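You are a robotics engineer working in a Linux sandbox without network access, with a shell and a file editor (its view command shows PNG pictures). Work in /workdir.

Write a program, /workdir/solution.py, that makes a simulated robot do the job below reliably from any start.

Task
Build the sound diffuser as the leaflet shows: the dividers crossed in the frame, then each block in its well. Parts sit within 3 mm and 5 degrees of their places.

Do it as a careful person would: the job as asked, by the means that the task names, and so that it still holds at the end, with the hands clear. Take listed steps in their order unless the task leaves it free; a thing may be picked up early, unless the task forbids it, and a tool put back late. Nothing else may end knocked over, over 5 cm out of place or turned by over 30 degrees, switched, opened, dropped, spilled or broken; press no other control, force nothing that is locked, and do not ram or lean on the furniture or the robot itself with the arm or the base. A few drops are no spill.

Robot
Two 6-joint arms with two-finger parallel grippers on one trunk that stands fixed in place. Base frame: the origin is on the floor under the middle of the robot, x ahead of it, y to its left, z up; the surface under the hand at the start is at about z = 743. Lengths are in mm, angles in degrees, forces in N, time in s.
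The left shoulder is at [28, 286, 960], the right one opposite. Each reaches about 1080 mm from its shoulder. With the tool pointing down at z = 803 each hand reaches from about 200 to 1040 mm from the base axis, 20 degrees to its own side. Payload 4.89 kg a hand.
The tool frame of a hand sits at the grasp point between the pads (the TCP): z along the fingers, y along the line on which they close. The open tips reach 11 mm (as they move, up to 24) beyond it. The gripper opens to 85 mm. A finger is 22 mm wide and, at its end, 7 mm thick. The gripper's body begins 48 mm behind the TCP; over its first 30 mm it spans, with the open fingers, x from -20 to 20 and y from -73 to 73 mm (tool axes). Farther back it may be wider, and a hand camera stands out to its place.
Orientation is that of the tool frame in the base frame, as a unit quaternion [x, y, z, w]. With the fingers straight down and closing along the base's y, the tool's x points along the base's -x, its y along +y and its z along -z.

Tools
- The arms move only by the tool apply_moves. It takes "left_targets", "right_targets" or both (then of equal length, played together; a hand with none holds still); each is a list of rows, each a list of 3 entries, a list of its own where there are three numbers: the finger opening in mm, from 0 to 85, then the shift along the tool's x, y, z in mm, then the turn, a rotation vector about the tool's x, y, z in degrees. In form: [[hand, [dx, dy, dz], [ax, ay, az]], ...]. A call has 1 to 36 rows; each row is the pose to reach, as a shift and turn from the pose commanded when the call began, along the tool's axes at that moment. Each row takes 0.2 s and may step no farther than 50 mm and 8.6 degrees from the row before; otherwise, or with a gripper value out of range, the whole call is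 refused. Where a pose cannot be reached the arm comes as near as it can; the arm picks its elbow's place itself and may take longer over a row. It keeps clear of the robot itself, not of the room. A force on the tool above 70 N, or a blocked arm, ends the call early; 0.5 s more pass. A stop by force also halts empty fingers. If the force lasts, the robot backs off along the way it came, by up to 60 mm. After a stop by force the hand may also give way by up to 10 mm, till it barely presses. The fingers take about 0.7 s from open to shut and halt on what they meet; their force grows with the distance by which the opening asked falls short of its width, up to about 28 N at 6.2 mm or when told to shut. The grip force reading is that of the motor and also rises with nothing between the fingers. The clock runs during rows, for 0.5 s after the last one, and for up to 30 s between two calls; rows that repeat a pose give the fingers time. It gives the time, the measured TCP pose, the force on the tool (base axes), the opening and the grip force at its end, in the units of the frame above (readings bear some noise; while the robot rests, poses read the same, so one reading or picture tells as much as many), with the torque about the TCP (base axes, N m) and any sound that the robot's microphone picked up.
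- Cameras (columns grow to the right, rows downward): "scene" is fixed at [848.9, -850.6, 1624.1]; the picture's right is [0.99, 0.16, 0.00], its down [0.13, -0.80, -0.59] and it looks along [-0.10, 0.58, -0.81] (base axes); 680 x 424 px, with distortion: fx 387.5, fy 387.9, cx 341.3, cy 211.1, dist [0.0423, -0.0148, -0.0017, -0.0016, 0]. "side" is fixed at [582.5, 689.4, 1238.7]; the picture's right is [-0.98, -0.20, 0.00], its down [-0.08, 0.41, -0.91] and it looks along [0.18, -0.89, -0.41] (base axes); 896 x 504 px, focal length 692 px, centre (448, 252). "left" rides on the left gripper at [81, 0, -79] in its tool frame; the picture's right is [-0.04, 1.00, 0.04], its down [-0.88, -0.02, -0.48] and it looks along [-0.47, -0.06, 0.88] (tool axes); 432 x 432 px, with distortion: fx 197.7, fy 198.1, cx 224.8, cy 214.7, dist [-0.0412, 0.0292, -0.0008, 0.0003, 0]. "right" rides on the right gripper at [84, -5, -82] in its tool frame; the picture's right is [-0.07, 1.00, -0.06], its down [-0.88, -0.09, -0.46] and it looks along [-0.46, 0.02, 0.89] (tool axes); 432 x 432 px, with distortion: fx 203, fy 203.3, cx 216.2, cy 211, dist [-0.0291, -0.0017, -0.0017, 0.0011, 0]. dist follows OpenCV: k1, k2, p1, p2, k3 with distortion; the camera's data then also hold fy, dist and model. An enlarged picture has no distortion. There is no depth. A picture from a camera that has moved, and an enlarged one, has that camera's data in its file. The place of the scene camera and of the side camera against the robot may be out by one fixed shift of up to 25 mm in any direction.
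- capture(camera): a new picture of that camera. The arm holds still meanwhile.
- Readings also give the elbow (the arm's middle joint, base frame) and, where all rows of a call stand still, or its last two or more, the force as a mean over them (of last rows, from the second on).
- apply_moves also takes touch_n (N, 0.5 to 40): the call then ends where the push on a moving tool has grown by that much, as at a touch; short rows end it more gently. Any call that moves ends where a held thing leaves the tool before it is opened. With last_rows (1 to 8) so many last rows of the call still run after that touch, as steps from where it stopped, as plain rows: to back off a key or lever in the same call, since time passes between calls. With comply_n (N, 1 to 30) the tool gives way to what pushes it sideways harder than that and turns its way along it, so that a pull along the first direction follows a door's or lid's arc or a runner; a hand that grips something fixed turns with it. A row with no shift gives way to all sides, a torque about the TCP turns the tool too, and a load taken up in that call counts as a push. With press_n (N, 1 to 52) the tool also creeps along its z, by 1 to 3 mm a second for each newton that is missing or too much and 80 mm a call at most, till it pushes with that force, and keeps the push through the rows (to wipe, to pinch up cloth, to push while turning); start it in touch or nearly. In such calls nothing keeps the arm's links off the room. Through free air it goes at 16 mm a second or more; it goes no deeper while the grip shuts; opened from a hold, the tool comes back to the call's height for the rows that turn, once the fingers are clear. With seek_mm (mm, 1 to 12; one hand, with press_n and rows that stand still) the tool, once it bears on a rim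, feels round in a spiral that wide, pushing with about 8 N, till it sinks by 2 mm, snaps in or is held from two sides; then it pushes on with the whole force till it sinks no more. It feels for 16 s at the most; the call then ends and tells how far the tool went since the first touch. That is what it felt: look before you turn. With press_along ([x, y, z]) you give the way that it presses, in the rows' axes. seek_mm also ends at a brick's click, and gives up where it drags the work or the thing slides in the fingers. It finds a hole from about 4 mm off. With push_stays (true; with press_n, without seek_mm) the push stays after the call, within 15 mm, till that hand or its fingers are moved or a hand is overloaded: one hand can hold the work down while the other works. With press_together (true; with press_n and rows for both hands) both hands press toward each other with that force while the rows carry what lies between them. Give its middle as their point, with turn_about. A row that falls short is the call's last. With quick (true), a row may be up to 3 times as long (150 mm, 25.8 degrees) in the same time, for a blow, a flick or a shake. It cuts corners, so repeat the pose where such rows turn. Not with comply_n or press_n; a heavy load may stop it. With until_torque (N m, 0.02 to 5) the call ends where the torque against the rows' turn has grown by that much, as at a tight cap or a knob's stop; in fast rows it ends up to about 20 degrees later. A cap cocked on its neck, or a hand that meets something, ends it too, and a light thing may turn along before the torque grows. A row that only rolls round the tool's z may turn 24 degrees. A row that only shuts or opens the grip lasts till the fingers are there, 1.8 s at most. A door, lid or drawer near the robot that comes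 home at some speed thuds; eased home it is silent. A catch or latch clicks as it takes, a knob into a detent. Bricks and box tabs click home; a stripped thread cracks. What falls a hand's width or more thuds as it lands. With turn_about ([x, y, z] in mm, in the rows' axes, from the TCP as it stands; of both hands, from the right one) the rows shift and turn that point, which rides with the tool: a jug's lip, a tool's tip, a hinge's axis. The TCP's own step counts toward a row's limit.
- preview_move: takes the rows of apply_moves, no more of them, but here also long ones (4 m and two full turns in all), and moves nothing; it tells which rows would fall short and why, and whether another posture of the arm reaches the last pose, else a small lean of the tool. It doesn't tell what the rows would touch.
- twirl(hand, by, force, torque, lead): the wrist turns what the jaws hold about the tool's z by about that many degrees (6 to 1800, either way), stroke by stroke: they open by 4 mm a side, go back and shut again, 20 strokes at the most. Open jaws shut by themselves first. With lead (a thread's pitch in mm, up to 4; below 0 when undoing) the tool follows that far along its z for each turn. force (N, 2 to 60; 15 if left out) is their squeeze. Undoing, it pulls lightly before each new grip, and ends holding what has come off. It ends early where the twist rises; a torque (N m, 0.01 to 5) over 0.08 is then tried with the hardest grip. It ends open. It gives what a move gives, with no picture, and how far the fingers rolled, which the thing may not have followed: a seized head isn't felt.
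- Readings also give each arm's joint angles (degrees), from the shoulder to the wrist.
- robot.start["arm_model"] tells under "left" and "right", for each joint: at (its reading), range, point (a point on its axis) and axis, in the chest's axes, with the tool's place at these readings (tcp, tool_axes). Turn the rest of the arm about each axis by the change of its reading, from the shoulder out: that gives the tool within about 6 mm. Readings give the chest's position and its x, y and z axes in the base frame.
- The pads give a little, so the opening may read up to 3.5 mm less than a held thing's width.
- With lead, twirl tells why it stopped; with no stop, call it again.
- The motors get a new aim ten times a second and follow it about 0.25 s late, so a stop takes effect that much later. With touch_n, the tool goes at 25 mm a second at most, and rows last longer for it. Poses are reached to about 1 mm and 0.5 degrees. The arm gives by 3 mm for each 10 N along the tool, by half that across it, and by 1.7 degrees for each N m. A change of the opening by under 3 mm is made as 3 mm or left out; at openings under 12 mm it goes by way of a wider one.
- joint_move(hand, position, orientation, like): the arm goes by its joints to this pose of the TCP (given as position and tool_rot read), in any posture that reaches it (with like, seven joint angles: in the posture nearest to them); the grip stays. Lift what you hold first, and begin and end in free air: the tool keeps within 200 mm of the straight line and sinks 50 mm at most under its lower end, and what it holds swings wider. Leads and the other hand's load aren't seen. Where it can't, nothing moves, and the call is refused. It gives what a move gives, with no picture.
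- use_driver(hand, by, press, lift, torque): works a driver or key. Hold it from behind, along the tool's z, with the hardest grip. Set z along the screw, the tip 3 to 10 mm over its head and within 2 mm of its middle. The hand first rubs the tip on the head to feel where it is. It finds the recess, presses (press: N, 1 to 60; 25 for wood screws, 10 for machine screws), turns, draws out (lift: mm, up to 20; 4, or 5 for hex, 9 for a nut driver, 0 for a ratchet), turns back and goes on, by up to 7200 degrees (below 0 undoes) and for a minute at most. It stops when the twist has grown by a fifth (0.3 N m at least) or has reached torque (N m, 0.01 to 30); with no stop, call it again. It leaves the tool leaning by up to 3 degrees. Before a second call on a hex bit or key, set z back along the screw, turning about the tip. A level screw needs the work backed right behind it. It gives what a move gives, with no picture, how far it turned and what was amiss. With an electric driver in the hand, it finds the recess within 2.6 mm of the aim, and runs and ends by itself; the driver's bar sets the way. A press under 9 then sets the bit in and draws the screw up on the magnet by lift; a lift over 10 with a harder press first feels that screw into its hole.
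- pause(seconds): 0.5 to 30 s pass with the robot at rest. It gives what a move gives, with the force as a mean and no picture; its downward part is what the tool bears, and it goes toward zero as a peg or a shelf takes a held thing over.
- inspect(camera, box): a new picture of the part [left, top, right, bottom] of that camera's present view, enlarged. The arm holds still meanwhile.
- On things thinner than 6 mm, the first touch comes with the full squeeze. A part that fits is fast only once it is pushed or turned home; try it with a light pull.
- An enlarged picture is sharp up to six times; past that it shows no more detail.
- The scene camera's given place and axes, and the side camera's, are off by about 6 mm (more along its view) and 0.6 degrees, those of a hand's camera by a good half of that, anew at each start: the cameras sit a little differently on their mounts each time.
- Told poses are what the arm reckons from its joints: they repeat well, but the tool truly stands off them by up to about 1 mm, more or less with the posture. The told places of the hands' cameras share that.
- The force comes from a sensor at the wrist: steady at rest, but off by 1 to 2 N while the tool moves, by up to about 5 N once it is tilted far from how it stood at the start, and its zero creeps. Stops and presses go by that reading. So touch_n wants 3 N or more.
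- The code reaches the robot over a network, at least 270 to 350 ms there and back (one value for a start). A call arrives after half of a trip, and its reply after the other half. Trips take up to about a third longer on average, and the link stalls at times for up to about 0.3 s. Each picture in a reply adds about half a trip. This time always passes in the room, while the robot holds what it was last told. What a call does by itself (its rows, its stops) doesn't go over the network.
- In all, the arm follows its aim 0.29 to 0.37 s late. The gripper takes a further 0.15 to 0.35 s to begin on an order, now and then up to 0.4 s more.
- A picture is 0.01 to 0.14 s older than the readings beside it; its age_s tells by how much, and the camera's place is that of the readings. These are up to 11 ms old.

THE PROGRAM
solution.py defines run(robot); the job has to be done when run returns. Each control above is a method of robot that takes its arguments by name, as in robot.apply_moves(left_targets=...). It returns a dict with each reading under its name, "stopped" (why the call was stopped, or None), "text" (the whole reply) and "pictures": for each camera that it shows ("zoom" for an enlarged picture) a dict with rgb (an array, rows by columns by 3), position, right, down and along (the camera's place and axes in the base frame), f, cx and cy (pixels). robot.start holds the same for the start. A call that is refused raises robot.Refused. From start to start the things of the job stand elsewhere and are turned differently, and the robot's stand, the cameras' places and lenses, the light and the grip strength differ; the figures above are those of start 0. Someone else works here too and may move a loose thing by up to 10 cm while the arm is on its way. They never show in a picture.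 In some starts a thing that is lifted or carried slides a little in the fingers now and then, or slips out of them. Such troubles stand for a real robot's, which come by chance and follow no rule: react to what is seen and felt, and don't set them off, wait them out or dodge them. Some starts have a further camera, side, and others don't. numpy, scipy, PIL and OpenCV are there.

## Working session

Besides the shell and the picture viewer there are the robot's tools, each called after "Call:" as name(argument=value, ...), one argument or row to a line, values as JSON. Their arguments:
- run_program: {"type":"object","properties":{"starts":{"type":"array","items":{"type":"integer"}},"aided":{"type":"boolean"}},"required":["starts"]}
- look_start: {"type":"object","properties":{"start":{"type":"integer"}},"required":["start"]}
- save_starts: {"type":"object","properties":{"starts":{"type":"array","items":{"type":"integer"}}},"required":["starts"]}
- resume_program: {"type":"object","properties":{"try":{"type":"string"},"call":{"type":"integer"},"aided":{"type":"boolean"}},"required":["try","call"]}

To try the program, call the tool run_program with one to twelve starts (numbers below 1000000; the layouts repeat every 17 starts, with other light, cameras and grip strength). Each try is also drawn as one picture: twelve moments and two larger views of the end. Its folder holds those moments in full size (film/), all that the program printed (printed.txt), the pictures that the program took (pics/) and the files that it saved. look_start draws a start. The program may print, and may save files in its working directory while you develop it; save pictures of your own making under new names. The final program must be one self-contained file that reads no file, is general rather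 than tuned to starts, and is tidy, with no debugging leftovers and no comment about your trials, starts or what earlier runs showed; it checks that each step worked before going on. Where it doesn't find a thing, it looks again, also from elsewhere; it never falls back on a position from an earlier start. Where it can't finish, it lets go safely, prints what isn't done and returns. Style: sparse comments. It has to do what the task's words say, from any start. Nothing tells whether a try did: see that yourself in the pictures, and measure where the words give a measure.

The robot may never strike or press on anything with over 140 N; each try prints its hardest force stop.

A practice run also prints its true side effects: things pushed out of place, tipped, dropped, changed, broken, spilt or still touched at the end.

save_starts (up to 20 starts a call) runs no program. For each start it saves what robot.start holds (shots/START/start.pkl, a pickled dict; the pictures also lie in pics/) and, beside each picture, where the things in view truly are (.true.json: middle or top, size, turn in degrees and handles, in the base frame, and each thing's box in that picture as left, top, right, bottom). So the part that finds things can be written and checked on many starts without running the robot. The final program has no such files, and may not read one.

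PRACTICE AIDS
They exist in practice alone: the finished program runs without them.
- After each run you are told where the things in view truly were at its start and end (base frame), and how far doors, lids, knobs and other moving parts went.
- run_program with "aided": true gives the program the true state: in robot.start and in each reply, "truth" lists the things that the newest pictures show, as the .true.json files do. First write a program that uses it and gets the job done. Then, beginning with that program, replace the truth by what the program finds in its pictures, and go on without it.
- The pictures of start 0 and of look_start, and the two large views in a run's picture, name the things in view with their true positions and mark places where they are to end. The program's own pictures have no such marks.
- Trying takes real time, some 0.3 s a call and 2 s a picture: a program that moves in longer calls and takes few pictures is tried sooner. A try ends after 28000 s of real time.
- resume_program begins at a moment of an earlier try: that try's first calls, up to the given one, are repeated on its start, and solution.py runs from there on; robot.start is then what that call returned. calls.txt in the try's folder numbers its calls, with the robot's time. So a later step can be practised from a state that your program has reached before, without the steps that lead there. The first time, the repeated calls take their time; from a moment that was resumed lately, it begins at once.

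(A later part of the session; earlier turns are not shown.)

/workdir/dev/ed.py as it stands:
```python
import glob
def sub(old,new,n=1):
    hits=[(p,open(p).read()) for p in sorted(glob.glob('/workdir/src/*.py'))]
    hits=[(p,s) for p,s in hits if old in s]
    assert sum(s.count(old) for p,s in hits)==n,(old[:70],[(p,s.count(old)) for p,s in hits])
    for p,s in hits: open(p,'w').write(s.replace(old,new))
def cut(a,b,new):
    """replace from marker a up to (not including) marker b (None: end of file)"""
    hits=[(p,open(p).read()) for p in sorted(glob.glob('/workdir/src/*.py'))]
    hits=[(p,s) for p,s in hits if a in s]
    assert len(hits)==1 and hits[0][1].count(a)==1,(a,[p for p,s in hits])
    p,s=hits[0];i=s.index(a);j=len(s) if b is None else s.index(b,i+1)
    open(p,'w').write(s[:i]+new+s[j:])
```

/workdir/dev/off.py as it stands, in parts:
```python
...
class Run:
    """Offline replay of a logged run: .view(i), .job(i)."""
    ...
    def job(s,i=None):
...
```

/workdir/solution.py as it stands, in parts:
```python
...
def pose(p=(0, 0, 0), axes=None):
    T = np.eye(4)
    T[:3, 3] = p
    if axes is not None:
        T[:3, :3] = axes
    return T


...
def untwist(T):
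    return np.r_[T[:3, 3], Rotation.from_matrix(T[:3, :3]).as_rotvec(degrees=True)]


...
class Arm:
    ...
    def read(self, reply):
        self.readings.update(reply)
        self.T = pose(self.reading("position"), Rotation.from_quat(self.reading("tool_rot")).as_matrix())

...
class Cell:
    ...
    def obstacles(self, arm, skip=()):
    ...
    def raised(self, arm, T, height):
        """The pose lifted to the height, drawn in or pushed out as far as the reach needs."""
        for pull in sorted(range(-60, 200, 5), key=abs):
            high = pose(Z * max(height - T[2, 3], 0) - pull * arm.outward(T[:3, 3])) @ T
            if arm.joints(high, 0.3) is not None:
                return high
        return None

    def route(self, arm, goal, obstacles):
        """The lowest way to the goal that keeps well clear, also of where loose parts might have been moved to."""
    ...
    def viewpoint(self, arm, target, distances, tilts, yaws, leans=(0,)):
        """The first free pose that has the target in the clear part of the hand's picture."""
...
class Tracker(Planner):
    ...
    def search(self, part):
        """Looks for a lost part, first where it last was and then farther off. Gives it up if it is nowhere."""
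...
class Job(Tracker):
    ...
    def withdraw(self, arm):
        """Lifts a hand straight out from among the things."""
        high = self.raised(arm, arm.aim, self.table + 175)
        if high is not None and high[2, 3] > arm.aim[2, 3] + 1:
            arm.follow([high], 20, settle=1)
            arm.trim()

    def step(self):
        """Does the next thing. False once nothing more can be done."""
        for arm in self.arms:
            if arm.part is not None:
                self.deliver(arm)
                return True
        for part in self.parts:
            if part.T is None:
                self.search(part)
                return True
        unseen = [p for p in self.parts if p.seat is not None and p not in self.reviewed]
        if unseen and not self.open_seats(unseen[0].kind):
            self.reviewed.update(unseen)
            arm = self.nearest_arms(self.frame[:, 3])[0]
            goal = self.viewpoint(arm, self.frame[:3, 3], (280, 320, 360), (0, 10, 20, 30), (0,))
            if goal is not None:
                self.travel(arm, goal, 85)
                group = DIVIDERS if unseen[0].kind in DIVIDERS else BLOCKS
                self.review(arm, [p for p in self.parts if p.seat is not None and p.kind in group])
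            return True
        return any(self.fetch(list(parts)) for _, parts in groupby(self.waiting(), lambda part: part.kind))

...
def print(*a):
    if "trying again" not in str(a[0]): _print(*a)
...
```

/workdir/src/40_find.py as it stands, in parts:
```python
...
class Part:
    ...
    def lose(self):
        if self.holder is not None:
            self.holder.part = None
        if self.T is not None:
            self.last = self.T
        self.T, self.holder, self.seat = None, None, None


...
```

```bash
cd /workdir && cat > dev/t30.py <<'EOF'
exec(open('/workdir/dev/off.py').read())
r=Run('019_start9');c=r.job(145)
p=[p for p in c.parts if p.kind=='upper' and p.seat is None][0]
a=c.arms[1]
print(untwist(a.T))
a.T=a.aim=pose((50,2,0))@a.T
p.T=pose((50,2,0))@p.T;p.lose()
g=c.viewpoint(a,p.last[:3,3],(340,390),(0,10,20),(0,))
print('low', c.route(a,g,c.obstacles(a)) is not None)
a.T=a.aim=c.raised(a,a.aim,c.table+175)
print('high', c.route(a,g,c.obstacles(a)) is not None)
EOF
cd dev && python3 t30.py; cd .. && python3 - <<'EOF'
exec(open('dev/ed.py').read())
sub('''            if part.T is None:
                self.search(part)
''','''            if part.T is None:
                for arm in self.arms:
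                    self.withdraw(arm)
                self.search(part)
''',1)
EOF
./build.sh final; awk 'length>120' solution.py; grep -n "note(\|dbg\|COLS\|TRIMS\|JOB\|SC\b" solution.py; python3 -m pyflakes solution.py 2>&1 | head; sed -n '300,600p' <(cat src/30_see.py src/40_find.py)
```

```text
[717.91 -76.77 821.95 -24.62 163.2    3.54]
low False
high True
2097 solution.py
python3.13: No module named pyflakes
                               flags=cv2.INTER_LINEAR | cv2.WARP_INVERSE_MAP)
        best_angle[score > best] = angle
        best = np.maximum(best, score)
    found = []
    for _ in range(most):
        _, score, _, (u, v) = cv2.minMaxLoc(best)
        found.append((score, u, v, best_angle[v, u]))
        taken = cv2.boxPoints(((u, v), (1.7 * length, max(1.7 * width, 3 * rim + width)), best_angle[v, u]))
        cv2.fillConvexPoly(best, np.int32(taken), -1)
    return found


TINTS = {"lower": ((-0.8, -0.03), (-0.9, -0.06), (-2.5, 0.8)), "upper": ((-0.1, 0.16), (-0.1, 0.18), (-0.8, 2)),
         "short": ((-0.12, 0.22), (-0.08, 0.5), (-0.8, 2)), "medium": ((0.16, 1.2), (0.06, 1.6), (-1.8, 0.6)),
         "tall": ((0.03, 0.55), (-0.12, 0.45), (-3, 0))}


def coloured(kind, tints):
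    """Which of the tints a part of that kind can have."""
    return np.all([(low < tint) & (tint < high) for tint, (low, high) in zip(tints, TINTS[kind])], 0)


def has_colour(part, T, views, others):
    """Whether what the views show in the part's place could be the part."""
    points = carry(T, np.array(list(product(span(0.8, 0.4), span(0.5, 0.5), span(0.8, 0.4)))) * part.half)
    tints = [np.zeros((3, 0))]
    for view in views:
        seen = points[view.within(view.project(points))]
        u, v = np.int32(view.project(seen[~hidden(view.eye, seen, join([view.fingers, others]))]).round()).T
        tints.append(view.tints[:, v, u])
    tints = np.hstack(tints)
    return tints.shape[1] > 15 and coloured(part.kind, np.median(tints, 1))


def settle(part, T, views, others, reach=6.0):
    """Fits a resting part near the pose T. Gives the pose and its rating."""
    up = int(abs(T[2, :3]).argmax())
    slim, level = part.kind in DIVIDERS, abs(T[2, up]) > 0.9999
    shifts = [span(reach, 1.5) if k != up else (0,) for k in range(3)]
    turns = [(0,) if k != up else span(reach / 4, 0.75) if slim else span(reach * 3, 3) for k in range(3)]
    if slim and T[2, 2] > 0.9999:
        others = join([others, put(T, slab((-80, 80), (-12, 12), (-30, 2)))])
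        shifts[0] = span(reach * 2, 1.5)
    freedom = [1.5 if k == up else 5 for k in range(3)] + [5 if k == up else 0.02 if level else 1 for k in range(3)]
    stayed = match_edges(part.shape, T, views, others, freedom)
    if stayed[1] > 0.82 and not slim:
        return stayed
    poses = variants(T, shifts, turns)
    rough = poses[edge_scores(part.shape, poses, views, others, 0.7).argmax()]
    return max(stayed, match_edges(part.shape, rough, views, others, freedom), key=lambda fit: fit[1])


def fit_held(part, tool, hold, views, others):
    """Fits a part that may have slid between the pads. Gives its pose and the share of its edges found."""
    held = abs(hold[1, :3]) > 0.6
    freedom = np.r_[np.where(held, 0.3, 0.3 if len(views) == 1 else 3), np.where(held, 3, 0.15)]

    def fit(T):
        return fit_edges(part.shape, T, views, others, freedom, (1.5, 0.8, 0.5, 0.3))

    tips = carry(tool, np.array(list(product((-10, 0, 10), (0,), tip_reach(part.width(hold)) - np.array([2, 15])))))
    first, share = fit(tool @ hold)
    best = first
    stages = ((1.5, span(4.5, 1.5), 1.5, 0.9 if len(views) == 1 else 1), (9, span(12, 1.5), 15, 0.75),
              (9, np.arange(9, 33, 1.5), 6, 0.65), (4.5, span(6, 1.5), 45, 0.55))
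    for x, zs, pitch, enough in stages:
        if share < enough:
            pads = tool @ PADS
            poses = variants(pads, (span(x, 1.5), (0,), zs), ((0,), span(pitch, 1.5), (0,))) @ inv(pads) @ first
            ranked = poses[np.argsort(-edge_scores(part.shape, poses, views, others, 0.5))]
            for rough in islice((T for T in ranked if inside(tips, put(T, part.block), 0).any()), 4):
                T, more = fit(rough)
                if more > share + 0.02:
                    best, share = T, more
    return best, share


def fit_seated(part, place, views, others):
    """Fits a part that may stand proud of its place. Gives the pose and its rating."""
    pitches = span(4.5, 0.5) if part.kind in DIVIDERS else (0,)
    poses = variants(place, ((0,), (0,), np.sign(place[2, 2]) * np.arange(0, 16.0)), ((0,), pitches, (0,)))
    home, raised = (match_edges(part.shape, T, views, others, (0.5, 0.5, 2, 0.3, 1, 0.3), (1.2, 0.7, 0.5))
                    for T in (place, poses[edge_scores(part.shape, poses, views, others, 0.4).argmax()]))
    return raised if raised[1] > home[1] + 0.03 else home


def seek(part, ground, rest, views, others, area, most):
    """Poses within the area (xs, ys) of the ground where the views show the outline of the part's top.

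    rest is the part's pose at the ground's origin."""
    up = int(abs(rest[2, :3]).argmax())
    length, width = 2 * (abs(rest[:2, :3]) @ part.half)
    step = 1.25 if width < 10 else 2.0
    xs, ys = (np.arange(low, high, step) for low, high in area)
    grid = plane_grid(ground @ pose(Z * (rest[2, 3] + part.half[up])), xs, ys)
    total, weights = 0, 0.15
    for view in views:
        uv = view.project(grid)
        free = sample(np.uint8(view.blind | view.cover(others)), uv, cv2.INTER_NEAREST) == 0
        weight = np.float32(free * view.within(uv) * np.minimum(view.density(grid), 1))[..., None]
        smooth = cv2.GaussianBlur(view.rgb, (0, 0), max(0.4, 0.4 * step * view.f / 350))
        total, weights = total + weight * grain(sample(smooth, uv)), weights + weight
    field = total / weights
    u, v = np.arange(0.25, length / 2, 0.5), np.arange(0.25, width / 2, 0.5)
    beyond = length / 2 + 2 + u[:len(u) // 5]
    quarter = np.array([*product(u, [width / 2]), *product([length / 2], v), *product(beyond, [width / 2])])
    outline = np.vstack([quarter * signs for signs in product((-1, 1), repeat=2)]) / step
    signs = np.tile(np.where(np.arange(len(quarter)) < len(u), -1, 1), 4) / (4 * (len(u) + len(v)))
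    radius = int(norm(outline, axis=1).max()) + 1
    best, best_angle = np.zeros(grid.shape[:2], np.float32), np.zeros(grid.shape[:2])
    for angle in np.arange(0, 90 if abs(length - width) < 1 else 180, 200 / length):
        a = np.radians(angle)
        kernel = np.zeros((2 * radius + 1,) * 2, np.float32)
        columns, rows = np.int32((outline @ turn(Z, angle)[:2, :2].T).round() + radius).T
        np.add.at(kernel, (rows, columns), signs)
        aligned = field @ np.float32([np.cos(2 * a), np.sin(2 * a)])
        score = cv2.filter2D(aligned, -1, kernel, borderType=cv2.BORDER_CONSTANT)
        best_angle[score > best] = angle
        best = np.maximum(best, score)
    found = []
    while len(found) < most and best.max() > 0.12:
        column, row = cv2.minMaxLoc(best)[3]
        found.append(ground @ pose((xs[column], ys[row], 0)) @ turn(Z, best_angle[row, column]) @ rest)
        SC.append(best.max())  #dbg
        size = 1.5 * length / step, max(1.3 * width, 22) / step
        cv2.fillConvexPoly(best, np.int32(cv2.boxPoints(((column, row), size, best_angle[row, column]))), 0)
    return found


def unexplained(view, kind, things, others, leaflet):
    """The pixels beside that kind's colour, without the leaflet and the edges of the known things (shape, pose)."""
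    mask = cv2.morphologyEx(np.uint8(coloured(kind, view.tints)), cv2.MORPH_OPEN, np.ones((3, 3)))
    mask = cv2.dilate(mask, np.ones((7, 7)))
    for shape, T in things:
        k = view.visible(shape, T, others)
        ends = [view.project(carry(T, shape.points[k] + s * shape.tangents[k])) for s in (-2, 2)]
        cv2.polylines(mask, np.int32(np.stack(ends, 1).round()), False, 0, 2)
    return mask * ~view.blind * ~view.cover(leaflet)


def space_lines(views, masks, floor, longest, known):
    """Straight edges (pairs of ends, best first) within the masks, placed where the views agree on them."""
    heights = floor + np.arange(-3, 150, 1.5)
    along = np.linspace(0.1, 0.9, 7, dtype=np.float32)[:, None]
    fields = [view.grain * np.float32(0.3 + 0.7 * mask[..., None]) for view, mask in zip(views, masks)]
    detector, found = cv2.createLineSegmentDetector(quant=1.0), []
    for view, mask in zip(views, masks):
        segments = detector.detect(np.uint8(255 * np.sqrt(view.rgb.mean(2) / 255)))[0]
        for segment in [] if segments is None else segments.reshape(-1, 2, 2):
            rays, pixels = view.rays(segment), segment[0] + along * (segment[1] - segment[0])
            if norm(segment[0] - segment[1]) < 12 or rays[:, 2].max() > -0.2 or sample(mask, pixels).mean() < 0.55:
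                continue
            ends = view.eye + rays[:, None] * ((heights - view.eye[2]) / rays[:, 2:])[..., None]
            lengths = norm(ends[0, :, None] - ends[1], axis=2)
            i, j = np.nonzero(lengths < min(longest, 2 * lengths[0, 0]))
            if not len(i) or norm(sample(view.grain, pixels).mean(0)) < 0.1:
                continue
            scores = []
            for other, field in zip(views, fields):
                if other is not view:
                    a, b = np.float32(other.project(ends))
                    t, uv = unit(b[j] - a[i] + 1e-6), a[i, None] + along * (b[j] - a[i])[:, None]
                    mean = np.einsum("ijk,ij->ik", sample(field, uv), other.within(uv)) / len(along)
                    scores.append(mean[:, 0] * (t[:, 1] ** 2 - t[:, 0] ** 2) - 2 * mean[:, 1] * t[:, 0] * t[:, 1])
            score = np.sqrt(np.maximum(scores, 0)).mean(0)
            k = score.argmax()
            a, b = ends[0, i[k]], ends[1, j[k]]
            if score[k] > 0.4 and inside(a + along * (b - a), known, 2).mean() < 0.6:
                found.append((score[k] ** 4 * norm(segment[0] - segment[1]), np.array([a, b])))
    return [line for _, line in sorted(found, key=lambda each: -each[0])]


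def seek_tumbled(part, lines, known, most):
    """Poses of any attitude that lay the part's edges on many of the lines and keep it out of what is known."""
    cloud = np.float32(np.vstack([np.linspace(a, b, int(norm(b - a) / 8) + 2) for a, b in lines[:120]]))
    rolls = np.array([turn(X, angle) for angle in range(0, 360, 6)])
    found = []
    for (a, b), k, sign in product(lines[:24], (0,) if part.kind in DIVIDERS else (0, 2), (1, -1)):
        slack = part.half[k] - norm(b - a) / 2
        if slack > -5:
            x = sign * unit(b - a)
            y = unit(np.cross(Z + 0.01 * X, x))
            edge = pose(part.half * (np.arange(3) != k), np.roll(np.eye(3), k, 0))
            slides = variants(pose((a + b) / 2, np.c_[x, y, np.cross(x, y)]), (span(max(slack, 0), 4), (0,), (0,)))
            poses = np.float32((slides[:, None] @ rolls @ inv(edge)).reshape(-1, 4, 4))
            near = cloud[norm(cloud - (a + b) / 2, axis=1) < 2 * norm(part.half)]
            q = abs((near - poses[:, None, :3, 3]) @ poses[:, :3, :3]) - np.float32(part.half)
            lowest = np.minimum(np.minimum(q[..., 0], q[..., 1]), np.minimum(q[..., 2], 0))
            support = np.exp((lowest ** 2 - np.einsum("ijk,ijk->ij", q, q)) / 8).sum(1)
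            free = (n for n in np.argsort(-support)[:60] if clearance(put(poses[n], part.block), known) > -5)
            found += [(support[n], twist(untwist(poses[n]))) for n in islice(free, 1)]
    poses = []
    for _, T in sorted(found, key=lambda each: -each[0]):
        if not any(inside(corners(put(T, part.block)), put(other, part.block), 3).all() for other in poses):
            poses.append(T)
    return poses[:most]


def fit_tumbled(part, T, views, others):
    """Fits a part of any attitude near the pose T. Gives the pose and its rating."""
    fits = []
    for flip in (0, 180) if part.kind in DIVIDERS else (0,):
        rough = fit_edges(part.shape, T @ turn(X, flip), views, others, [5] * 6, (3, 2, 1.2))[0]
        shifts = [span(0.5 * half, 1.5) if half == part.half.max() else (0,) for half in part.half]
        poses = variants(rough, shifts)
        rough = poses[edge_scores(part.shape, poses, views, others, 0.5, 400).argmax()]
        fits.append(match_edges(part.shape, rough, views, others, [5] * 6))
    return max(fits, key=lambda fit: fit[1])


SC, COLS, TRIMS = [], [], []  #dbg
def find_leaflet(ground, views):
    """The leaflet's plane (x up its slope, y to the left): where the views agree on what is printed."""
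    greys = [cv2.GaussianBlur(view.rgb.mean(2), (0, 0), 1.5) for view in views]

    def plane(x):
        return ground @ pose((x[0], 0, 0)) @ turn(Z, x[1]) @ turn(Y, -x[2])

    def discord(x):
        grid = plane_grid(plane(x), np.arange(20, 260, 4.0), np.arange(-150, 150, 4.0))
        values, seen = [], []
        for view, grey in zip(views, greys):
            uv = view.project(grid)
            ok = view.within(uv) & (sample(np.uint8(view.blind), uv, cv2.INTER_NEAREST) == 0)
            if ok.mean() > 0.3:
                value = sample(grey, uv)
                values.append((value - value[ok].mean()) / (value[ok].std() + 1))
                seen.append(ok)
        if len(values) < 2:
            return np.inf
        values, seen = np.array(values), np.array(seen)
        mean = (values * seen).sum(0) / np.maximum(seen.sum(0), 1)
        return (abs(values - mean) * seen).sum() / max((seen.sum(0) - 1).clip(0).sum(), 1)

    x = np.array(min(product(range(120, 300, 10), range(-15, 16, 5), (60,)), key=discord), float)
    for k in (1, 1, 0.5, 0.25):
        x = min((x + k * np.array(d) for d in product((-4, 0, 4), (-2, 0, 2), (-1, 0, 1))), key=discord)
    return plane(x)


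PRINTS = {None: (-0.4, 0.2, -0.9), "short": (0.1, 0.3, -0.35), "medium": (0.55, 0.6, -0.95), "tall": (0.2, 0.1, -1.3)}
PRINT_WEIGHTS = (1, 0.2, 0.5)


def read_plan(plane, views, middle, reach, step):
    """Finds the view from above on the leaflet. Gives its middle, its size and, if clear, the kind in each well."""
    xs, ys = middle[0] + span(reach[0], step), middle[1] + span(reach[1], step)
    masks = [view.blind for view in views]
    image, count = mosaic(views, [np.dstack(view.tints) for view in views], masks, plane_grid(plane, xs, ys))
    pale = (count > 0) & (abs(image[..., :2]).sum(2) < 0.2)
    if pale.sum() < 100:
        return None, None, None
    image -= np.median(image[pale & (image[..., 2] >= np.percentile(image[pale][:, 2], 70))], 0)
    ink = np.clip((abs(image[..., :2]).sum(2) - 0.12) / 0.1, 0, 1)
    ink = cv2.morphologyEx(ink, cv2.MORPH_CLOSE, np.ones((int(5 / step) | 1,) * 2))
    ink = np.float32(np.where(count > 0, ink, 0.5))
    found = sorted(((*hit, size) for size in np.arange(64, 94, 1.5)
                    for hit in rectangles(ink, size / step, size / step, (0,), 4 / step, 3)), reverse=True)
    kinds = [kind for kind in PRINTS for _ in range(4)]
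    for _, u, v, _, size in found[:30]:
        pitch = size / step * PITCH / (2 * OUTER)
        middles = (u, v) + pitch * (np.array(list(product(range(4), repeat=2))) - 1.5)
        uv = middles[:, None] + pitch * np.array(list(product(span(0.2, 0.1), repeat=2)))
        patches = sample(image, uv)
        colours = np.median(patches, 1)
        cost = norm((colours[:, None] - [PRINTS[kind] for kind in kinds]) * PRINT_WEIGHTS, axis=2) ** 2
        chosen = linear_sum_assignment(cost)[1] // 4
        means = np.array([colours[chosen == k].mean(0) for k in range(4)])
        nearest = norm((patches[:, :, None] - means) * PRINT_WEIGHTS, axis=3).argmin(2)
        typical = norm((means - list(PRINTS.values())) * PRINT_WEIGHTS, axis=1).max() < 0.33
        all_seen = sample(np.float32(count), uv).mean(1).min() > 0.9
        if typical and all_seen and (nearest == chosen[:, None]).mean(1).min() > 0.85:
            plan = {well: list(PRINTS)[k] for well, k in zip(product(range(4), repeat=2), chosen)}
            return np.array([xs[u], ys[v], 0]), size, plan
    return np.array([xs[found[0][1]], ys[found[0][2]], 0]), found[0][4], None
```

Call:
run_program(
  starts=[131,132,133,134,135,136,137,138,139,140,141,142],
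)

```text
start 131: the program ran to its end; ended at 1000 s after 679 calls; force stops 0; side effects: none; picture: runs/020_start131/film.png
truly, at the start (base frame, mm): upper divider middle [793.0, 312.0, 767.0], turned -98.0 degrees; upper divider middle [901.0, 296.0, 767.0], turned 82.0 degrees; upper divider middle [973.0, 286.0, 767.0], turned 82.0 degrees; lower divider middle [829.0, 307.0, 767.0], turned 82.0 degrees; lower divider middle [937.0, 291.0, 767.0], turned -98.0 degrees; lower divider middle [867.0, 312.0, 767.0], turned 82.0 degrees; short block middle [675.0, 250.0, 770.0], turned 161.0 degrees; short block middle [888.0, -457.0, 770.0], turned 148.0 degrees; short block middle [751.0, -339.0, 770.0], turned 97.0 degrees; short block middle [585.0, -415.0, 770.0], turned 123.0 degrees; medium block middle [863.0, -123.0, 783.0], turned -4.0 degrees; medium block middle [872.0, -288.0, 783.0], turned 149.0 degrees; medium block middle [643.0, -46.0, 783.0], turned -33.0 degrees; medium block middle [720.0, -449.0, 783.0], turned -4.0 degrees; tall block middle [617.0, -285.0, 795.0], turned 105.0 degrees; tall block middle [698.0, -205.0, 795.0], turned 168.0 degrees
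truly, at the end (base frame, mm): upper divider middle [838.0, 33.0, 770.0], turned 171.0 degrees; upper divider middle [831.0, -14.0, 770.0], turned -9.0 degrees; upper divider middle [845.0, 79.0, 770.0], turned -9.0 degrees; lower divider middle [838.0, 33.0, 770.0], turned 81.0 degrees; lower divider middle [792.0, 40.0, 770.0], turned -99.0 degrees; lower divider middle [885.0, 26.0, 770.0], turned -99.0 degrees; short block middle [825.0, 106.0, 779.0], turned 172.0 degrees; short block middle [912.0, 46.0, 779.0], turned 171.0 degrees; short block middle [852.0, -41.0, 779.0], turned 82.0 degrees; short block middle [765.0, 19.0, 779.0], turned 171.0 degrees; medium block middle [899.0, -48.0, 791.0], turned -8.0 degrees; medium block middle [772.0, 66.0, 791.0], turned -99.0 degrees; medium block middle [872.0, 99.0, 791.0], turned -9.0 degrees; medium block middle [812.0, 13.0, 791.0], turned -8.0 degrees; tall block middle [859.0, 6.0, 803.0], turned 82.0 degrees; tall block middle [920.0, 92.0, 803.0], turned 172.0 degrees

start 132: the program ran to its end; ended at 1300 s after 872 calls; force stops 0; side effects: none; picture: runs/020_start132/film.png
truly, at the start (base frame, mm): upper divider middle [768.0, 462.0, 752.0], turned -99.0 degrees; upper divider middle [806.0, 425.0, 752.0], turned -94.0 degrees; upper divider middle [864.0, 437.0, 752.0], turned -97.0 degrees; lower divider middle [891.0, 427.0, 752.0], turned -97.0 degrees; lower divider middle [943.0, 427.0, 752.0], turned -97.0 degrees; lower divider middle [983.0, 423.0, 752.0], turned -97.0 degrees; short block middle [878.0, -41.0, 756.0], turned 46.0 degrees; short block middle [791.0, -209.0, 756.0], turned 152.0 degrees; short block middle [595.0, 130.0, 756.0], turned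 -136.0 degrees; short block middle [1064.0, -115.0, 756.0], turned -90.0 degrees; medium block middle [581.0, -224.0, 769.0], turned 162.0 degrees; medium block middle [781.0, -81.0, 769.0], turned -52.0 degrees; medium block middle [955.0, 0.0, 769.0], turned 56.0 degrees; medium block middle [944.0, -231.0, 769.0], turned 142.0 degrees; tall block middle [699.0, -47.0, 782.0], turned 168.0 degrees; tall block middle [564.0, -23.0, 782.0], turned -28.0 degrees
truly, at the end (base frame, mm): 
a upper part slipped from the fingers; trying again
a short part is not where it was; trying again
the right arm was stopped on its way: stopped in row 5 (right hand): the held thing left the tool; the commanded pose is now the measured one; trying again
a short part slipped from the fingers; trying again
a short part slipped from the fingers; trying again

start 133: the program ran to its end; ended at 1008 s after 705 calls; force stops 0; side effects: none; picture: runs/020_start133/film.png
truly, at the start (base frame, mm): upper divider middle [688.0, 322.0, 753.0], turned -84.0 degrees; upper divider middle [740.0, 338.0, 753.0], turned -86.0 degrees; upper divider middle [765.0, 334.0, 753.0], turned -86.0 degrees; lower divider middle [800.0, 352.0, 753.0], turned -87.0 degrees; lower divider middle [839.0, 329.0, 753.0], turned -85.0 degrees; lower divider middle [888.0, 349.0, 753.0], turned -86.0 degrees; short block middle [778.0, -187.0, 757.0], turned 173.0 degrees; short block middle [615.0, 81.0, 757.0], turned -65.0 degrees; short block middle [890.0, -195.0, 757.0], turned 75.0 degrees; short block middle [871.0, -75.0, 757.0], turned 66.0 degrees; medium block middle [1069.0, -369.0, 769.0], turned 29.0 degrees; medium block middle [966.0, 10.0, 769.0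], turned 69.0 degrees; medium block middle [744.0, -91.0, 769.0], turned 133.0 degrees; medium block middle [850.0, -333.0, 769.0], turned -160.0 degrees; tall block middle [708.0, -332.0, 782.0], turned -35.0 degrees; tall block middle [880.0, -430.0, 782.0], turned -166.0 degrees
truly, at the end (base frame, mm): upper divider middle [807.0, 121.0, 756.0], turned -176.0 degrees; upper divider middle [813.0, 25.0, 756.0], turned -176.0 degrees; upper divider middle [809.0, 72.0, 756.0], turned 4.0 degrees; lower divider middle [762.0, 69.0, 756.0], turned -86.0 degrees; lower divider middle [810.0, 73.0, 756.0], turned -86.0 degrees; lower divider middle [858.0, 76.0, 756.0], turned -86.0 degrees; short block middle [838.0, 3.0, 766.0], turned -176.0 degrees; short block middle [880.0, 101.0, 766.0], turned 4.0 degrees; short block middle [780.0, 142.0, 766.0], turned 94.0 degrees; short block middle [740.0, 44.0, 766.0], turned 94.0 degrees; medium block middle [735.0, 92.0, 778.0], turned 94.0 degrees; medium block middle [886.0, 6.0, 778.0], turned 94.0 degrees; medium block middle [829.0, 146.0, 778.0], turned -176.0 degrees; medium block middle [787.0, 47.0, 778.0], turned -176.0 degrees; tall block middle [836.0, 50.0, 791.0], turned -86.0 degrees; tall block middle [743.0, -4.0, 791.0], turned -176.0 degrees
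a short part is not where it was; trying again

start 134: the program ran to its end; ended at 960 s after 682 calls; force stops 0; side effects: none; picture: runs/020_start134/film.png
truly, at the start (base frame, mm): upper divider middle [772.0, 322.0, 751.0], turned 92.0 degrees; upper divider middle [926.0, 327.0, 751.0], turned -88.0 degrees; upper divider middle [811.0, 324.0, 751.0], turned -88.0 degrees; lower divider middle [849.0, 325.0, 751.0], turned -88.0 degrees; lower divider middle [888.0, 326.0, 751.0], turned -88.0 degrees; lower divider middle [734.0, 321.0, 751.0], turned 92.0 degrees; short block middle [735.0, -96.0, 755.0], turned 56.0 degrees; short block middle [717.0, -237.0, 755.0], turned -37.0 degrees; short block middle [853.0, -330.0, 755.0], turned -18.0 degrees; short block middle [1033.0, -275.0, 755.0], turned -157.0 degrees; medium block middle [905.0, -109.0, 768.0], turned 56.0 degrees; medium block middle [593.0, -403.0, 768.0], turned 8.0 degrees; medium block middle [1011.0, -380.0, 768.0], turned 24.0 degrees; medium block middle [714.0, -343.0, 768.0], turned 7.0 degrees; tall block middle [609.0, -250.0, 781.0], turned -165.0 degrees; tall block middle [679.0, 42.0, 781.0], turned -144.0 degrees
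truly, at the end (base frame, mm): upper divider middle [836.0, 5.0, 754.0], turned 2.0 degrees; upper divider middle [832.0, 104.0, 754.0], turned -178.0 degrees; upper divider middle [833.0, 54.0, 754.0], turned -178.0 degrees; lower divider middle [784.0, 53.0, 754.0], turned -88.0 degrees; lower divider middle [834.0, 54.0, 754.0], turned -88.0 degrees; lower divider middle [883.0, 56.0, 754.0], turned 92.0 degrees; short block middle [861.0, -20.0, 765.0], turned 2.0 degrees; short block middle [760.0, 27.0, 765.0], turned 2.0 degrees; short block middle [807.0, 127.0, 765.0], turned 2.0 degrees; short block middle [907.0, 81.0, 765.0], turned -178.0 degrees; medium block middle [758.0, 76.0, 777.0], turned -178.0 degrees; medium block middle [810.0, 28.0, 777.0], turned 2.0 degrees; medium block middle [856.0, 130.0, 777.0], turned 2.0 degrees; medium block middle [911.0, -18.0, 777.0], turned 2.0 degrees; tall block middle [859.0, 30.0, 790.0], turned -88.0 degrees; tall block middle [906.0, 131.0, 790.0], turned -88.0 degrees
the fingers did not close on a short part; trying again

start 135: the program ran to its end; ended at 1046 s after 736 calls; force stops 0; side effects: none; picture: runs/020_start135/film.png
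truly, at the start (base frame, mm): upper divider middle [788.0, 257.0, 759.0], turned -103.0 degrees; upper divider middle [815.0, 259.0, 759.0], turned -103.0 degrees; upper divider middle [841.0, 238.0, 759.0], turned -105.0 degrees; lower divider middle [887.0, 226.0, 759.0], turned -102.0 degrees; lower divider middle [946.0, 221.0, 759.0], turned -103.0 degrees; lower divider middle [985.0, 212.0, 759.0], turned -103.0 degrees; short block middle [607.0, -6.0, 763.0], turned -47.0 degrees; short block middle [722.0, -311.0, 763.0], turned 81.0 degrees; short block middle [604.0, -395.0, 763.0], turned -75.0 degrees; short block middle [642.0, -500.0, 763.0], turned 83.0 degrees; medium block middle [730.0, -428.0, 777.0], turned -129.0 degrees; medium block middle [719.0, -172.0, 777.0], turned -125.0 degrees; medium block middle [557.0, -303.0, 777.0], turned 163.0 degrees; medium block middle [673.0, 66.0, 777.0], turned 28.0 degrees; tall block middle [940.0, -161.0, 790.0], turned -67.0 degrees; tall block middle [814.0, -215.0, 790.0], turned -148.0 degrees
truly, at the end (base frame, mm): upper divider middle [820.0, -27.0, 762.0], turned -13.0 degrees; upper divider middle [832.0, 24.0, 762.0], turned 167.0 degrees; upper divider middle [808.0, -78.0, 762.0], turned 167.0 degrees; lower divider middle [820.0, -27.0, 762.0], turned -103.0 degrees; lower divider middle [769.0, -15.0, 762.0], turned -103.0 degrees; lower divider middle [871.0, -39.0, 762.0], turned 77.0 degrees; short block middle [828.0, -109.0, 773.0], turned -103.0 degrees; short block middle [902.0, -19.0, 773.0], turned 77.0 degrees; short block middle [812.0, 56.0, 773.0], turned -13.0 degrees; short block middle [738.0, -35.0, 773.0], turned 77.0 degrees; medium block middle [750.0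, 15.0, 786.0], turned -13.0 degrees; medium block middle [863.0, 43.0, 786.0], turned -103.0 degrees; medium block middle [789.0, -46.0, 786.0], turned 167.0 degrees; medium block middle [878.0, -121.0, 786.0], turned -13.0 degrees; tall block middle [915.0, 32.0, 799.0], turned -103.0 degrees; tall block middle [840.0, -59.0, 800.0], turned 167.0 degrees
the right arm was stopped on its way: stopped in row 7 (right hand): the held thing left the tool; the commanded pose is now the measured one; trying again
a short part slipped from the fingers; trying again

start 136: the program ran to its end; ended at 1059 s after 779 calls; force stops 0; side effects: none; picture: runs/020_start136/film.png
truly, at the start (base frame, mm): upper divider middle [841.0, 110.0, 765.0], turned -105.0 degrees; upper divider middle [997.0, 68.0, 765.0], turned 75.0 degrees; upper divider middle [958.0, 79.0, 765.0], turned -105.0 degrees; lower divider middle [919.0, 89.0, 765.0], turned -105.0 degrees; lower divider middle [880.0, 99.0, 765.0], turned 75.0 degrees; lower divider middle [1036.0, 58.0, 765.0], turned -105.0 degrees; short block middle [729.0, -502.0, 769.0], turned 31.0 degrees; short block middle [675.0, -154.0, 769.0], turned 152.0 degrees; short block middle [599.0, -217.0, 769.0], turned 130.0 degrees; short block middle [945.0, -588.0, 769.0], turned 171.0 degrees; medium block middle [639.0, -619.0, 783.0], turned 64.0 degrees; medium block middle [957.0, -349.0, 783.0], turned -20.0 degrees; medium block middle [710.0, -409.0, 783.0], turned -68.0 degrees; medium block middle [827.0, -641.0, 783.0], turned 176.0 degrees; tall block middle [569.0, -310.0, 796.0], turned -65.0 degrees; tall block middle [666.0, -467.0, 796.0], turned -115.0 degrees
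truly, at the end (base frame, mm): upper divider middle [864.0, -176.0, 768.0], turned 165.0 degrees; upper divider middle [877.0, -126.0, 768.0], turned 165.0 degrees; upper divider middle [851.0, -226.0, 768.0], turned 165.0 degrees; lower divider middle [864.0, -176.0, 768.0], turned -105.0 degrees; lower divider middle [914.0, -189.0, 768.0], turned 75.0 degrees; lower divider middle [814.0, -163.0, 768.0], turned -105.0 degrees; short block middle [859.0, -94.0, 779.0], turned 75.0 degrees; short block middle [945.0, -171.0, 779.0], turned 165.0 degrees; short block middle [869.0, -258.0, 779.0], turned 165.0 degrees; short block middle [782.0, -181.0, 779.0], turned 165.0 degrees; medium block middle [832.0, -194.0, 792.0], turned 75.0 degrees; medium block middle [910.0, -107.0, 792.0], turned -105.0 degrees; medium block middle [920.0, -272.0, 792.0], turned -105.0 degrees; medium block middle [795.0, -132.0, 792.0], turned 165.0 degrees; tall block middle [846.0, -144.0, 806.0], turned -105.0 degrees; tall block middle [883.0, -208.0, 806.0], turned -104.0 degrees
a short part is not where it was; trying again

start 137: the program ran to its end; ended at 1005 s after 699 calls; force stops 0; side effects: none; picture: runs/020_start137/film.png
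truly, at the start (base frame, mm): upper divider middle [736.0, 327.0, 756.0], turned -91.0 degrees; upper divider middle [786.0, 319.0, 756.0], turned -93.0 degrees; upper divider middle [824.0, 309.0, 756.0], turned -93.0 degrees; lower divider middle [862.0, 315.0, 756.0], turned -93.0 degrees; lower divider middle [900.0, 314.0, 756.0], turned -93.0 degrees; lower divider middle [921.0, 307.0, 756.0], turned -93.0 degrees; short block middle [853.0, -177.0, 760.0], turned -27.0 degrees; short block middle [873.0, -105.0, 760.0], turned 161.0 degrees; short block middle [807.0, -334.0, 760.0], turned -53.0 degrees; short block middle [668.0, -114.0, 760.0], turned -5.0 degrees; medium block middle [741.0, -423.0, 772.0], turned -28.0 degrees; medium block middle [932.0, -328.0, 772.0], turned 44.0 degrees; medium block middle [646.0, -360.0, 772.0], turned 36.0 degrees; medium block middle [749.0, -199.0, 772.0], turned 116.0 degrees; tall block middle [580.0, -97.0, 784.0], turned 43.0 degrees; tall block middle [1087.0, -343.0, 784.0], turned -26.0 degrees
truly, at the end (base frame, mm): 
a short part slipped from the fingers; trying again

start 138: the program ran to its end; ended at 1063 s after 695 calls; force stops 0; side effects: none; picture: runs/020_start138/film.png
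truly, at the start (base frame, mm): upper divider middle [801.0, 157.0, 760.0], turned -105.0 degrees; upper divider middle [920.0, 143.0, 760.0], turned 75.0 degrees; upper divider middle [843.0, 158.0, 760.0], turned 75.0 degrees; lower divider middle [881.0, 148.0, 760.0], turned -105.0 degrees; lower divider middle [958.0, 128.0, 760.0], turned -105.0 degrees; lower divider middle [996.0, 118.0, 760.0], turned -105.0 degrees; short block middle [567.0, -162.0, 764.0], turned -148.0 degrees; short block middle [605.0, -508.0, 764.0], turned 46.0 degrees; short block middle [668.0, -421.0, 764.0], turned -69.0 degrees; short block middle [1014.0, -480.0, 764.0], turned 62.0 degrees; medium block middle [563.0, -370.0, 777.0], turned -23.0 degrees; medium block middle [830.0, -454.0, 777.0], turned -40.0 degrees; medium block middle [844.0, -608.0, 777.0], turned -180.0 degrees; medium block middle [693.0, -63.0, 777.0], turned -46.0 degrees; tall block middle [841.0, -277.0, 790.0], turned -7.0 degrees; tall block middle [546.0, -254.0, 790.0], turned -105.0 degrees
truly, at the end (base frame, mm): upper divider middle [827.0, -117.0, 763.0], turned -15.0 degrees; upper divider middle [814.0, -167.0, 763.0], turned 165.0 degrees; upper divider middle [840.0, -68.0, 763.0], turned -15.0 degrees; lower divider middle [778.0, -104.0, 763.0], turned -105.0 degrees; lower divider middle [827.0, -117.0, 763.0], turned -105.0 degrees; lower divider middle [876.0, -130.0, 763.0], turned -105.0 degrees; short block middle [907.0, -112.0, 774.0], turned 165.0 degrees; short block middle [833.0, -198.0, 774.0], turned 165.0 degrees; short block middle [822.0, -37.0, 774.0], turned -104.0 degrees; short block middle [746.0, -123.0, 774.0], turned 75.0 degrees; medium block middle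 [796.0, -136.0, 787.0], turned -15.0 degrees; medium block middle [882.0, -211.0, 787.0], turned -15.0 degrees; medium block middle [759.0, -73.0, 787.0], turned -105.0 degrees; medium block middle [871.0, -49.0, 787.0], turned -104.0 degrees; tall block middle [846.0, -148.0, 800.0], turned -15.0 degrees; tall block middle [809.0, -86.0, 800.0], turned -105.0 degrees
a medium part is not where it was; trying again

start 139: the program ran to its end; ended at 1024 s after 730 calls; force stops 0; side effects: none; picture: runs/020_start139/film.png
truly, at the start (base frame, mm): upper divider middle [755.0, 51.0, 760.0], turned -104.0 degrees; upper divider middle [782.0, 55.0, 760.0], turned -104.0 degrees; upper divider middle [822.0, 44.0, 760.0], turned -104.0 degrees; lower divider middle [857.0, 17.0, 760.0], turned -104.0 degrees; lower divider middle [902.0, 31.0, 760.0], turned -104.0 degrees; lower divider middle [941.0, 14.0, 760.0], turned -104.0 degrees; short block middle [454.0, -347.0, 765.0], turned 28.0 degrees; short block middle [779.0, -453.0, 765.0], turned -1.0 degrees; short block middle [592.0, -385.0, 765.0], turned -146.0 degrees; short block middle [574.0, -506.0, 765.0], turned -79.0 degrees; medium block middle [876.0, -699.0, 778.0], turned 93.0 degrees; medium block middle [908.0, -408.0, 778.0], turned -135.0 degrees; medium block middle [767.0, -683.0, 778.0], turned 113.0 degrees; medium block middle [679.0, -401.0, 778.0], turned 162.0 degrees; tall block middle [945.0, -623.0, 792.0], turned 18.0 degrees; tall block middle [558.0, -176.0, 792.0], turned 144.0 degrees
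truly, at the end (base frame, mm): upper divider middle [757.0, -272.0, 764.0], turned 166.0 degrees; upper divider middle [769.0, -221.0, 764.0], turned 166.0 degrees; upper divider middle [782.0, -170.0, 764.0], turned 166.0 degrees; lower divider middle [821.0, -234.0, 764.0], turned -104.0 degrees; lower divider middle [770.0, -221.0, 764.0], turned -104.0 degrees; lower divider middle [719.0, -208.0, 764.0], turned -104.0 degrees; short block middle [763.0, -138.0, 774.0], turned -15.0 degrees; short block middle [686.0, -227.0, 774.0], turned 76.0 degrees; short block middle [853.0, -215.0, 774.0], turned -104.0 degrees; short block middle [775.0, -304.0, 774.0], turned -14.0 degrees; medium block middle [699.0, -175.0, 788.0], turned 166.0 degrees; medium block middle [815.0, -151.0, 788.0], turned -104.0 degrees; medium block middle [737.0, -240.0, 788.0], turned 166.0 degrees; medium block middle [826.0, -317.0, 788.0], turned 166.0 degrees; tall block middle [750.0, -189.0, 801.0], turned 76.0 degrees; tall block middle [788.0, -253.0, 801.0], turned 166.0 degrees
a short part slipped from the fingers; trying again

start 140: the program ran to its end; ended at 1067 s after 722 calls; force stops 0; side effects: none; picture: runs/020_start140/film.png
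truly, at the start (base frame, mm): upper divider middle [752.0, 256.0, 766.0], turned -97.0 degrees; upper divider middle [787.0, 252.0, 766.0], turned -97.0 degrees; upper divider middle [893.0, 239.0, 766.0], turned -97.0 degrees; lower divider middle [858.0, 243.0, 766.0], turned -97.0 degrees; lower divider middle [823.0, 248.0, 766.0], turned -97.0 degrees; lower divider middle [942.0, 229.0, 766.0], turned -98.0 degrees; short block middle [695.0, -349.0, 770.0], turned 74.0 degrees; short block middle [528.0, -350.0, 770.0], turned -19.0 degrees; short block middle [826.0, -239.0, 770.0], turned -142.0 degrees; short block middle [842.0, -394.0, 770.0], turned 17.0 degrees; medium block middle [509.0, -264.0, 782.0], turned 49.0 degrees; medium block middle [567.0, -222.0, 782.0], turned -8.0 degrees; medium block middle [959.0, -312.0, 782.0], turned -35.0 degrees; medium block middle [656.0, -215.0, 782.0], turned 11.0 degrees; tall block middle [916.0, -481.0, 793.0], turned -82.0 degrees; tall block middle [744.0, -278.0, 793.0], turned 172.0 degrees
truly, at the end (base frame, mm): upper divider middle [801.0, -22.0, 769.0], turned -7.0 degrees; upper divider middle [796.0, -68.0, 769.0], turned 173.0 degrees; upper divider middle [807.0, 23.0, 769.0], turned 173.0 degrees; lower divider middle [847.0, -28.0, 769.0], turned -97.0 degrees; lower divider middle [756.0, -16.0, 769.0], turned -97.0 degrees; lower divider middle [801.0, -22.0, 769.0], turned -97.0 degrees; short block middle [872.0, -7.0, 778.0], turned 173.0 degrees; short block middle [787.0, 49.0, 778.0], turned -7.0 degrees; short block middle [815.0, -93.0, 778.0], turned 173.0 degrees; short block middle [731.0, -36.0, 778.0], turned -7.0 degrees; medium block middle [737.0, 10.0, 790.0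], turned 173.0 degrees; medium block middle [833.0, 43.0, 790.0], turned -7.0 degrees; medium block middle [776.0, -41.0, 790.0], turned -7.0 degrees; medium block middle [861.0, -99.0, 790.0], turned -7.0 degrees; tall block middle [781.0, 4.0, 802.0], turned -97.0 degrees; tall block middle [821.0, -47.0, 802.0], turned 173.0 degrees
a lower part slipped from the fingers; trying again

start 141: the program ran to its end; ended at 1529 s after 1027 calls; force stops 0; side effects: none; picture: runs/020_start141/film.png
truly, at the start (base frame, mm): upper divider middle [618.0, 451.0, 767.0], turned -80.0 degrees; upper divider middle [672.0, 471.0, 767.0], turned -78.0 degrees; upper divider middle [711.0, 473.0, 767.0], turned -78.0 degrees; lower divider middle [750.0, 476.0, 767.0], turned -78.0 degrees; lower divider middle [786.0, 490.0, 767.0], turned -78.0 degrees; lower divider middle [835.0, 499.0, 767.0], turned -78.0 degrees; short block middle [983.0, -161.0, 771.0], turned 80.0 degrees; short block middle [931.0, 66.0, 771.0], turned 140.0 degrees; short block middle [782.0, -234.0, 771.0], turned -105.0 degrees; short block middle [873.0, -36.0, 771.0], turned 64.0 degrees; medium block middle [757.0, 18.0, 784.0], turned -164.0 degrees; medium block middle [875.0, -246.0, 784.0], turned 86.0 degrees; medium block middle [886.0, -112.0, 784.0], turned -165.0 degrees; medium block middle [532.0, 22.0, 784.0], turned 172.0 degrees; tall block middle [1052.0, 38.0, 796.0], turned -31.0 degrees; tall block middle [540.0, 162.0, 796.0], turned 62.0 degrees
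truly, at the end (base frame, mm): upper divider middle [792.0, 164.0, 770.0], turned -168.0 degrees; upper divider middle [771.0, 260.0, 770.0], turned -168.0 degrees; upper divider middle [781.0, 212.0, 770.0], turned -168.0 degrees; lower divider middle [830.0, 223.0, 770.0], turned -78.0 degrees; lower divider middle [733.0, 202.0, 770.0], turned 102.0 degrees; lower divider middle [781.0, 212.0, 770.0], turned -78.0 degrees; short block middle [742.0, 279.0, 780.0], turned 12.0 degrees; short block middle [822.0, 145.0, 780.0], turned -168.0 degrees; short block middle [714.0, 172.0, 780.0], turned -78.0 degrees; short block middle [849.0, 252.0, 780.0], turned 102.0 degrees; medium block middle [870.0, 156.0, 793.0], turned -168.0 degrees; medium block middle [763.0, 183.0, 793.0], turned 12.0 degrees; medium block middle [704.0, 221.0, 793.0], turned -78.0 degrees; medium block middle [790.0, 290.0, 793.0], turned -168.0 degrees; tall block middle [752.0, 231.0, 806.0], turned 12.0 degrees; tall block middle [811.0, 193.0, 806.0], turned 102.0 degrees
a lower part does not go into its place; trying again
a lower part does not go into its place; trying again
the right arm was stopped on its way: stopped in row 7 (right hand): the held thing left the tool; the commanded pose is now the measured one; trying again
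a tall part slipped from the fingers; trying again
there is no room to grasp a tall part; trying again

start 142: the program ran to its end; ended at 1202 s after 819 calls; force stops 0; side effects: none; picture: runs/020_start142/film.png
truly, at the start (base frame, mm): upper divider middle [673.0, 286.0, 768.0], turned -77.0 degrees; upper divider middle [712.0, 295.0, 768.0], turned -77.0 degrees; upper divider middle [751.0, 303.0, 768.0], turned -77.0 degrees; lower divider middle [791.0, 312.0, 768.0], turned -77.0 degrees; lower divider middle [815.0, 320.0, 768.0], turned -80.0 degrees; lower divider middle [869.0, 330.0, 768.0], turned -77.0 degrees; short block middle [659.0, 35.0, 772.0], turned 15.0 degrees; short block middle [969.0, -354.0, 772.0], turned -10.0 degrees; short block middle [851.0, -165.0, 772.0], turned 8.0 degrees; short block middle [778.0, -172.0, 772.0], turned 8.0 degrees; medium block middle [839.0, -273.0, 786.0], turned 145.0 degrees; medium block middle [569.0, -174.0, 786.0], turned 158.0 degrees; medium block middle [791.0, -329.0, 786.0], turned -77.0 degrees; medium block middle [925.0, -267.0, 786.0], turned -75.0 degrees; tall block middle [992.0, -12.0, 799.0], turned -171.0 degrees; tall block middle [655.0, -48.0, 799.0], turned 155.0 degrees
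truly, at the end (base frame, mm): upper divider middle [814.0, 93.0, 771.0], turned -167.0 degrees; upper divider middle [836.0, -7.0, 771.0], turned -168.0 degrees; upper divider middle [825.0, 43.0, 771.0], turned 13.0 degrees; lower divider middle [825.0, 43.0, 771.0], turned -77.0 degrees; lower divider middle [774.0, 32.0, 771.0], turned -77.0 degrees; lower divider middle [875.0, 54.0, 771.0], turned 103.0 degrees; short block middle [895.0, 85.0, 782.0], turned 12.0 degrees; short block middle [754.0, 1.0, 782.0], turned 13.0 degrees; short block middle [782.0, 113.0, 782.0], turned 12.0 degrees; short block middle [867.0, -27.0, 782.0], turned 13.0 degrees; medium block middle [917.0, -16.0, 795.0], turned -77.0 degrees; medium block middle [833.0, 125.0, 795.0], turned -167.0 degrees; medium block middle [804.0, 12.0, 795.0], turned -77.0 degrees; medium block middle [743.0, 51.0, 795.0], turned 13.0 degrees; tall block middle [765.0, -50.0, 808.0], turned -168.0 degrees; tall block middle [884.0, 136.0, 808.0], turned -168.0 degrees
a lower part slipped from the fingers; trying again
the right arm was stopped on its way: stopped in row 9 (right hand): the held thing left the tool; the commanded pose is now the measured one; trying again
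a medium part slipped from the fingers; trying again
```

```bash
cd /workdir; ls runs/020_start132 runs/020_start132/film; ls runs/020_start132/pics | wc -l; ls runs/020_start132/pics | tail -8; ls runs/020_start141/pics | wc -l
```

```text
runs/020_start132:
calls.txt
film
film.png
pics
printed.txt
solution.py

runs/020_start132/film:
00_0s.png
01_36s.png
02_89s.png
03_153s.png
04_215s.png
05_298s.png
06_457s.png
07_630s.png
08_781s.png
09_914s.png
10_1126s.png
11_1300s.png
712
922_zoom.json
922_zoom.png
923_zoom.json
923_zoom.png
928_zoom.json
928_zoom.png
929_zoom.json
929_zoom.png
890
```

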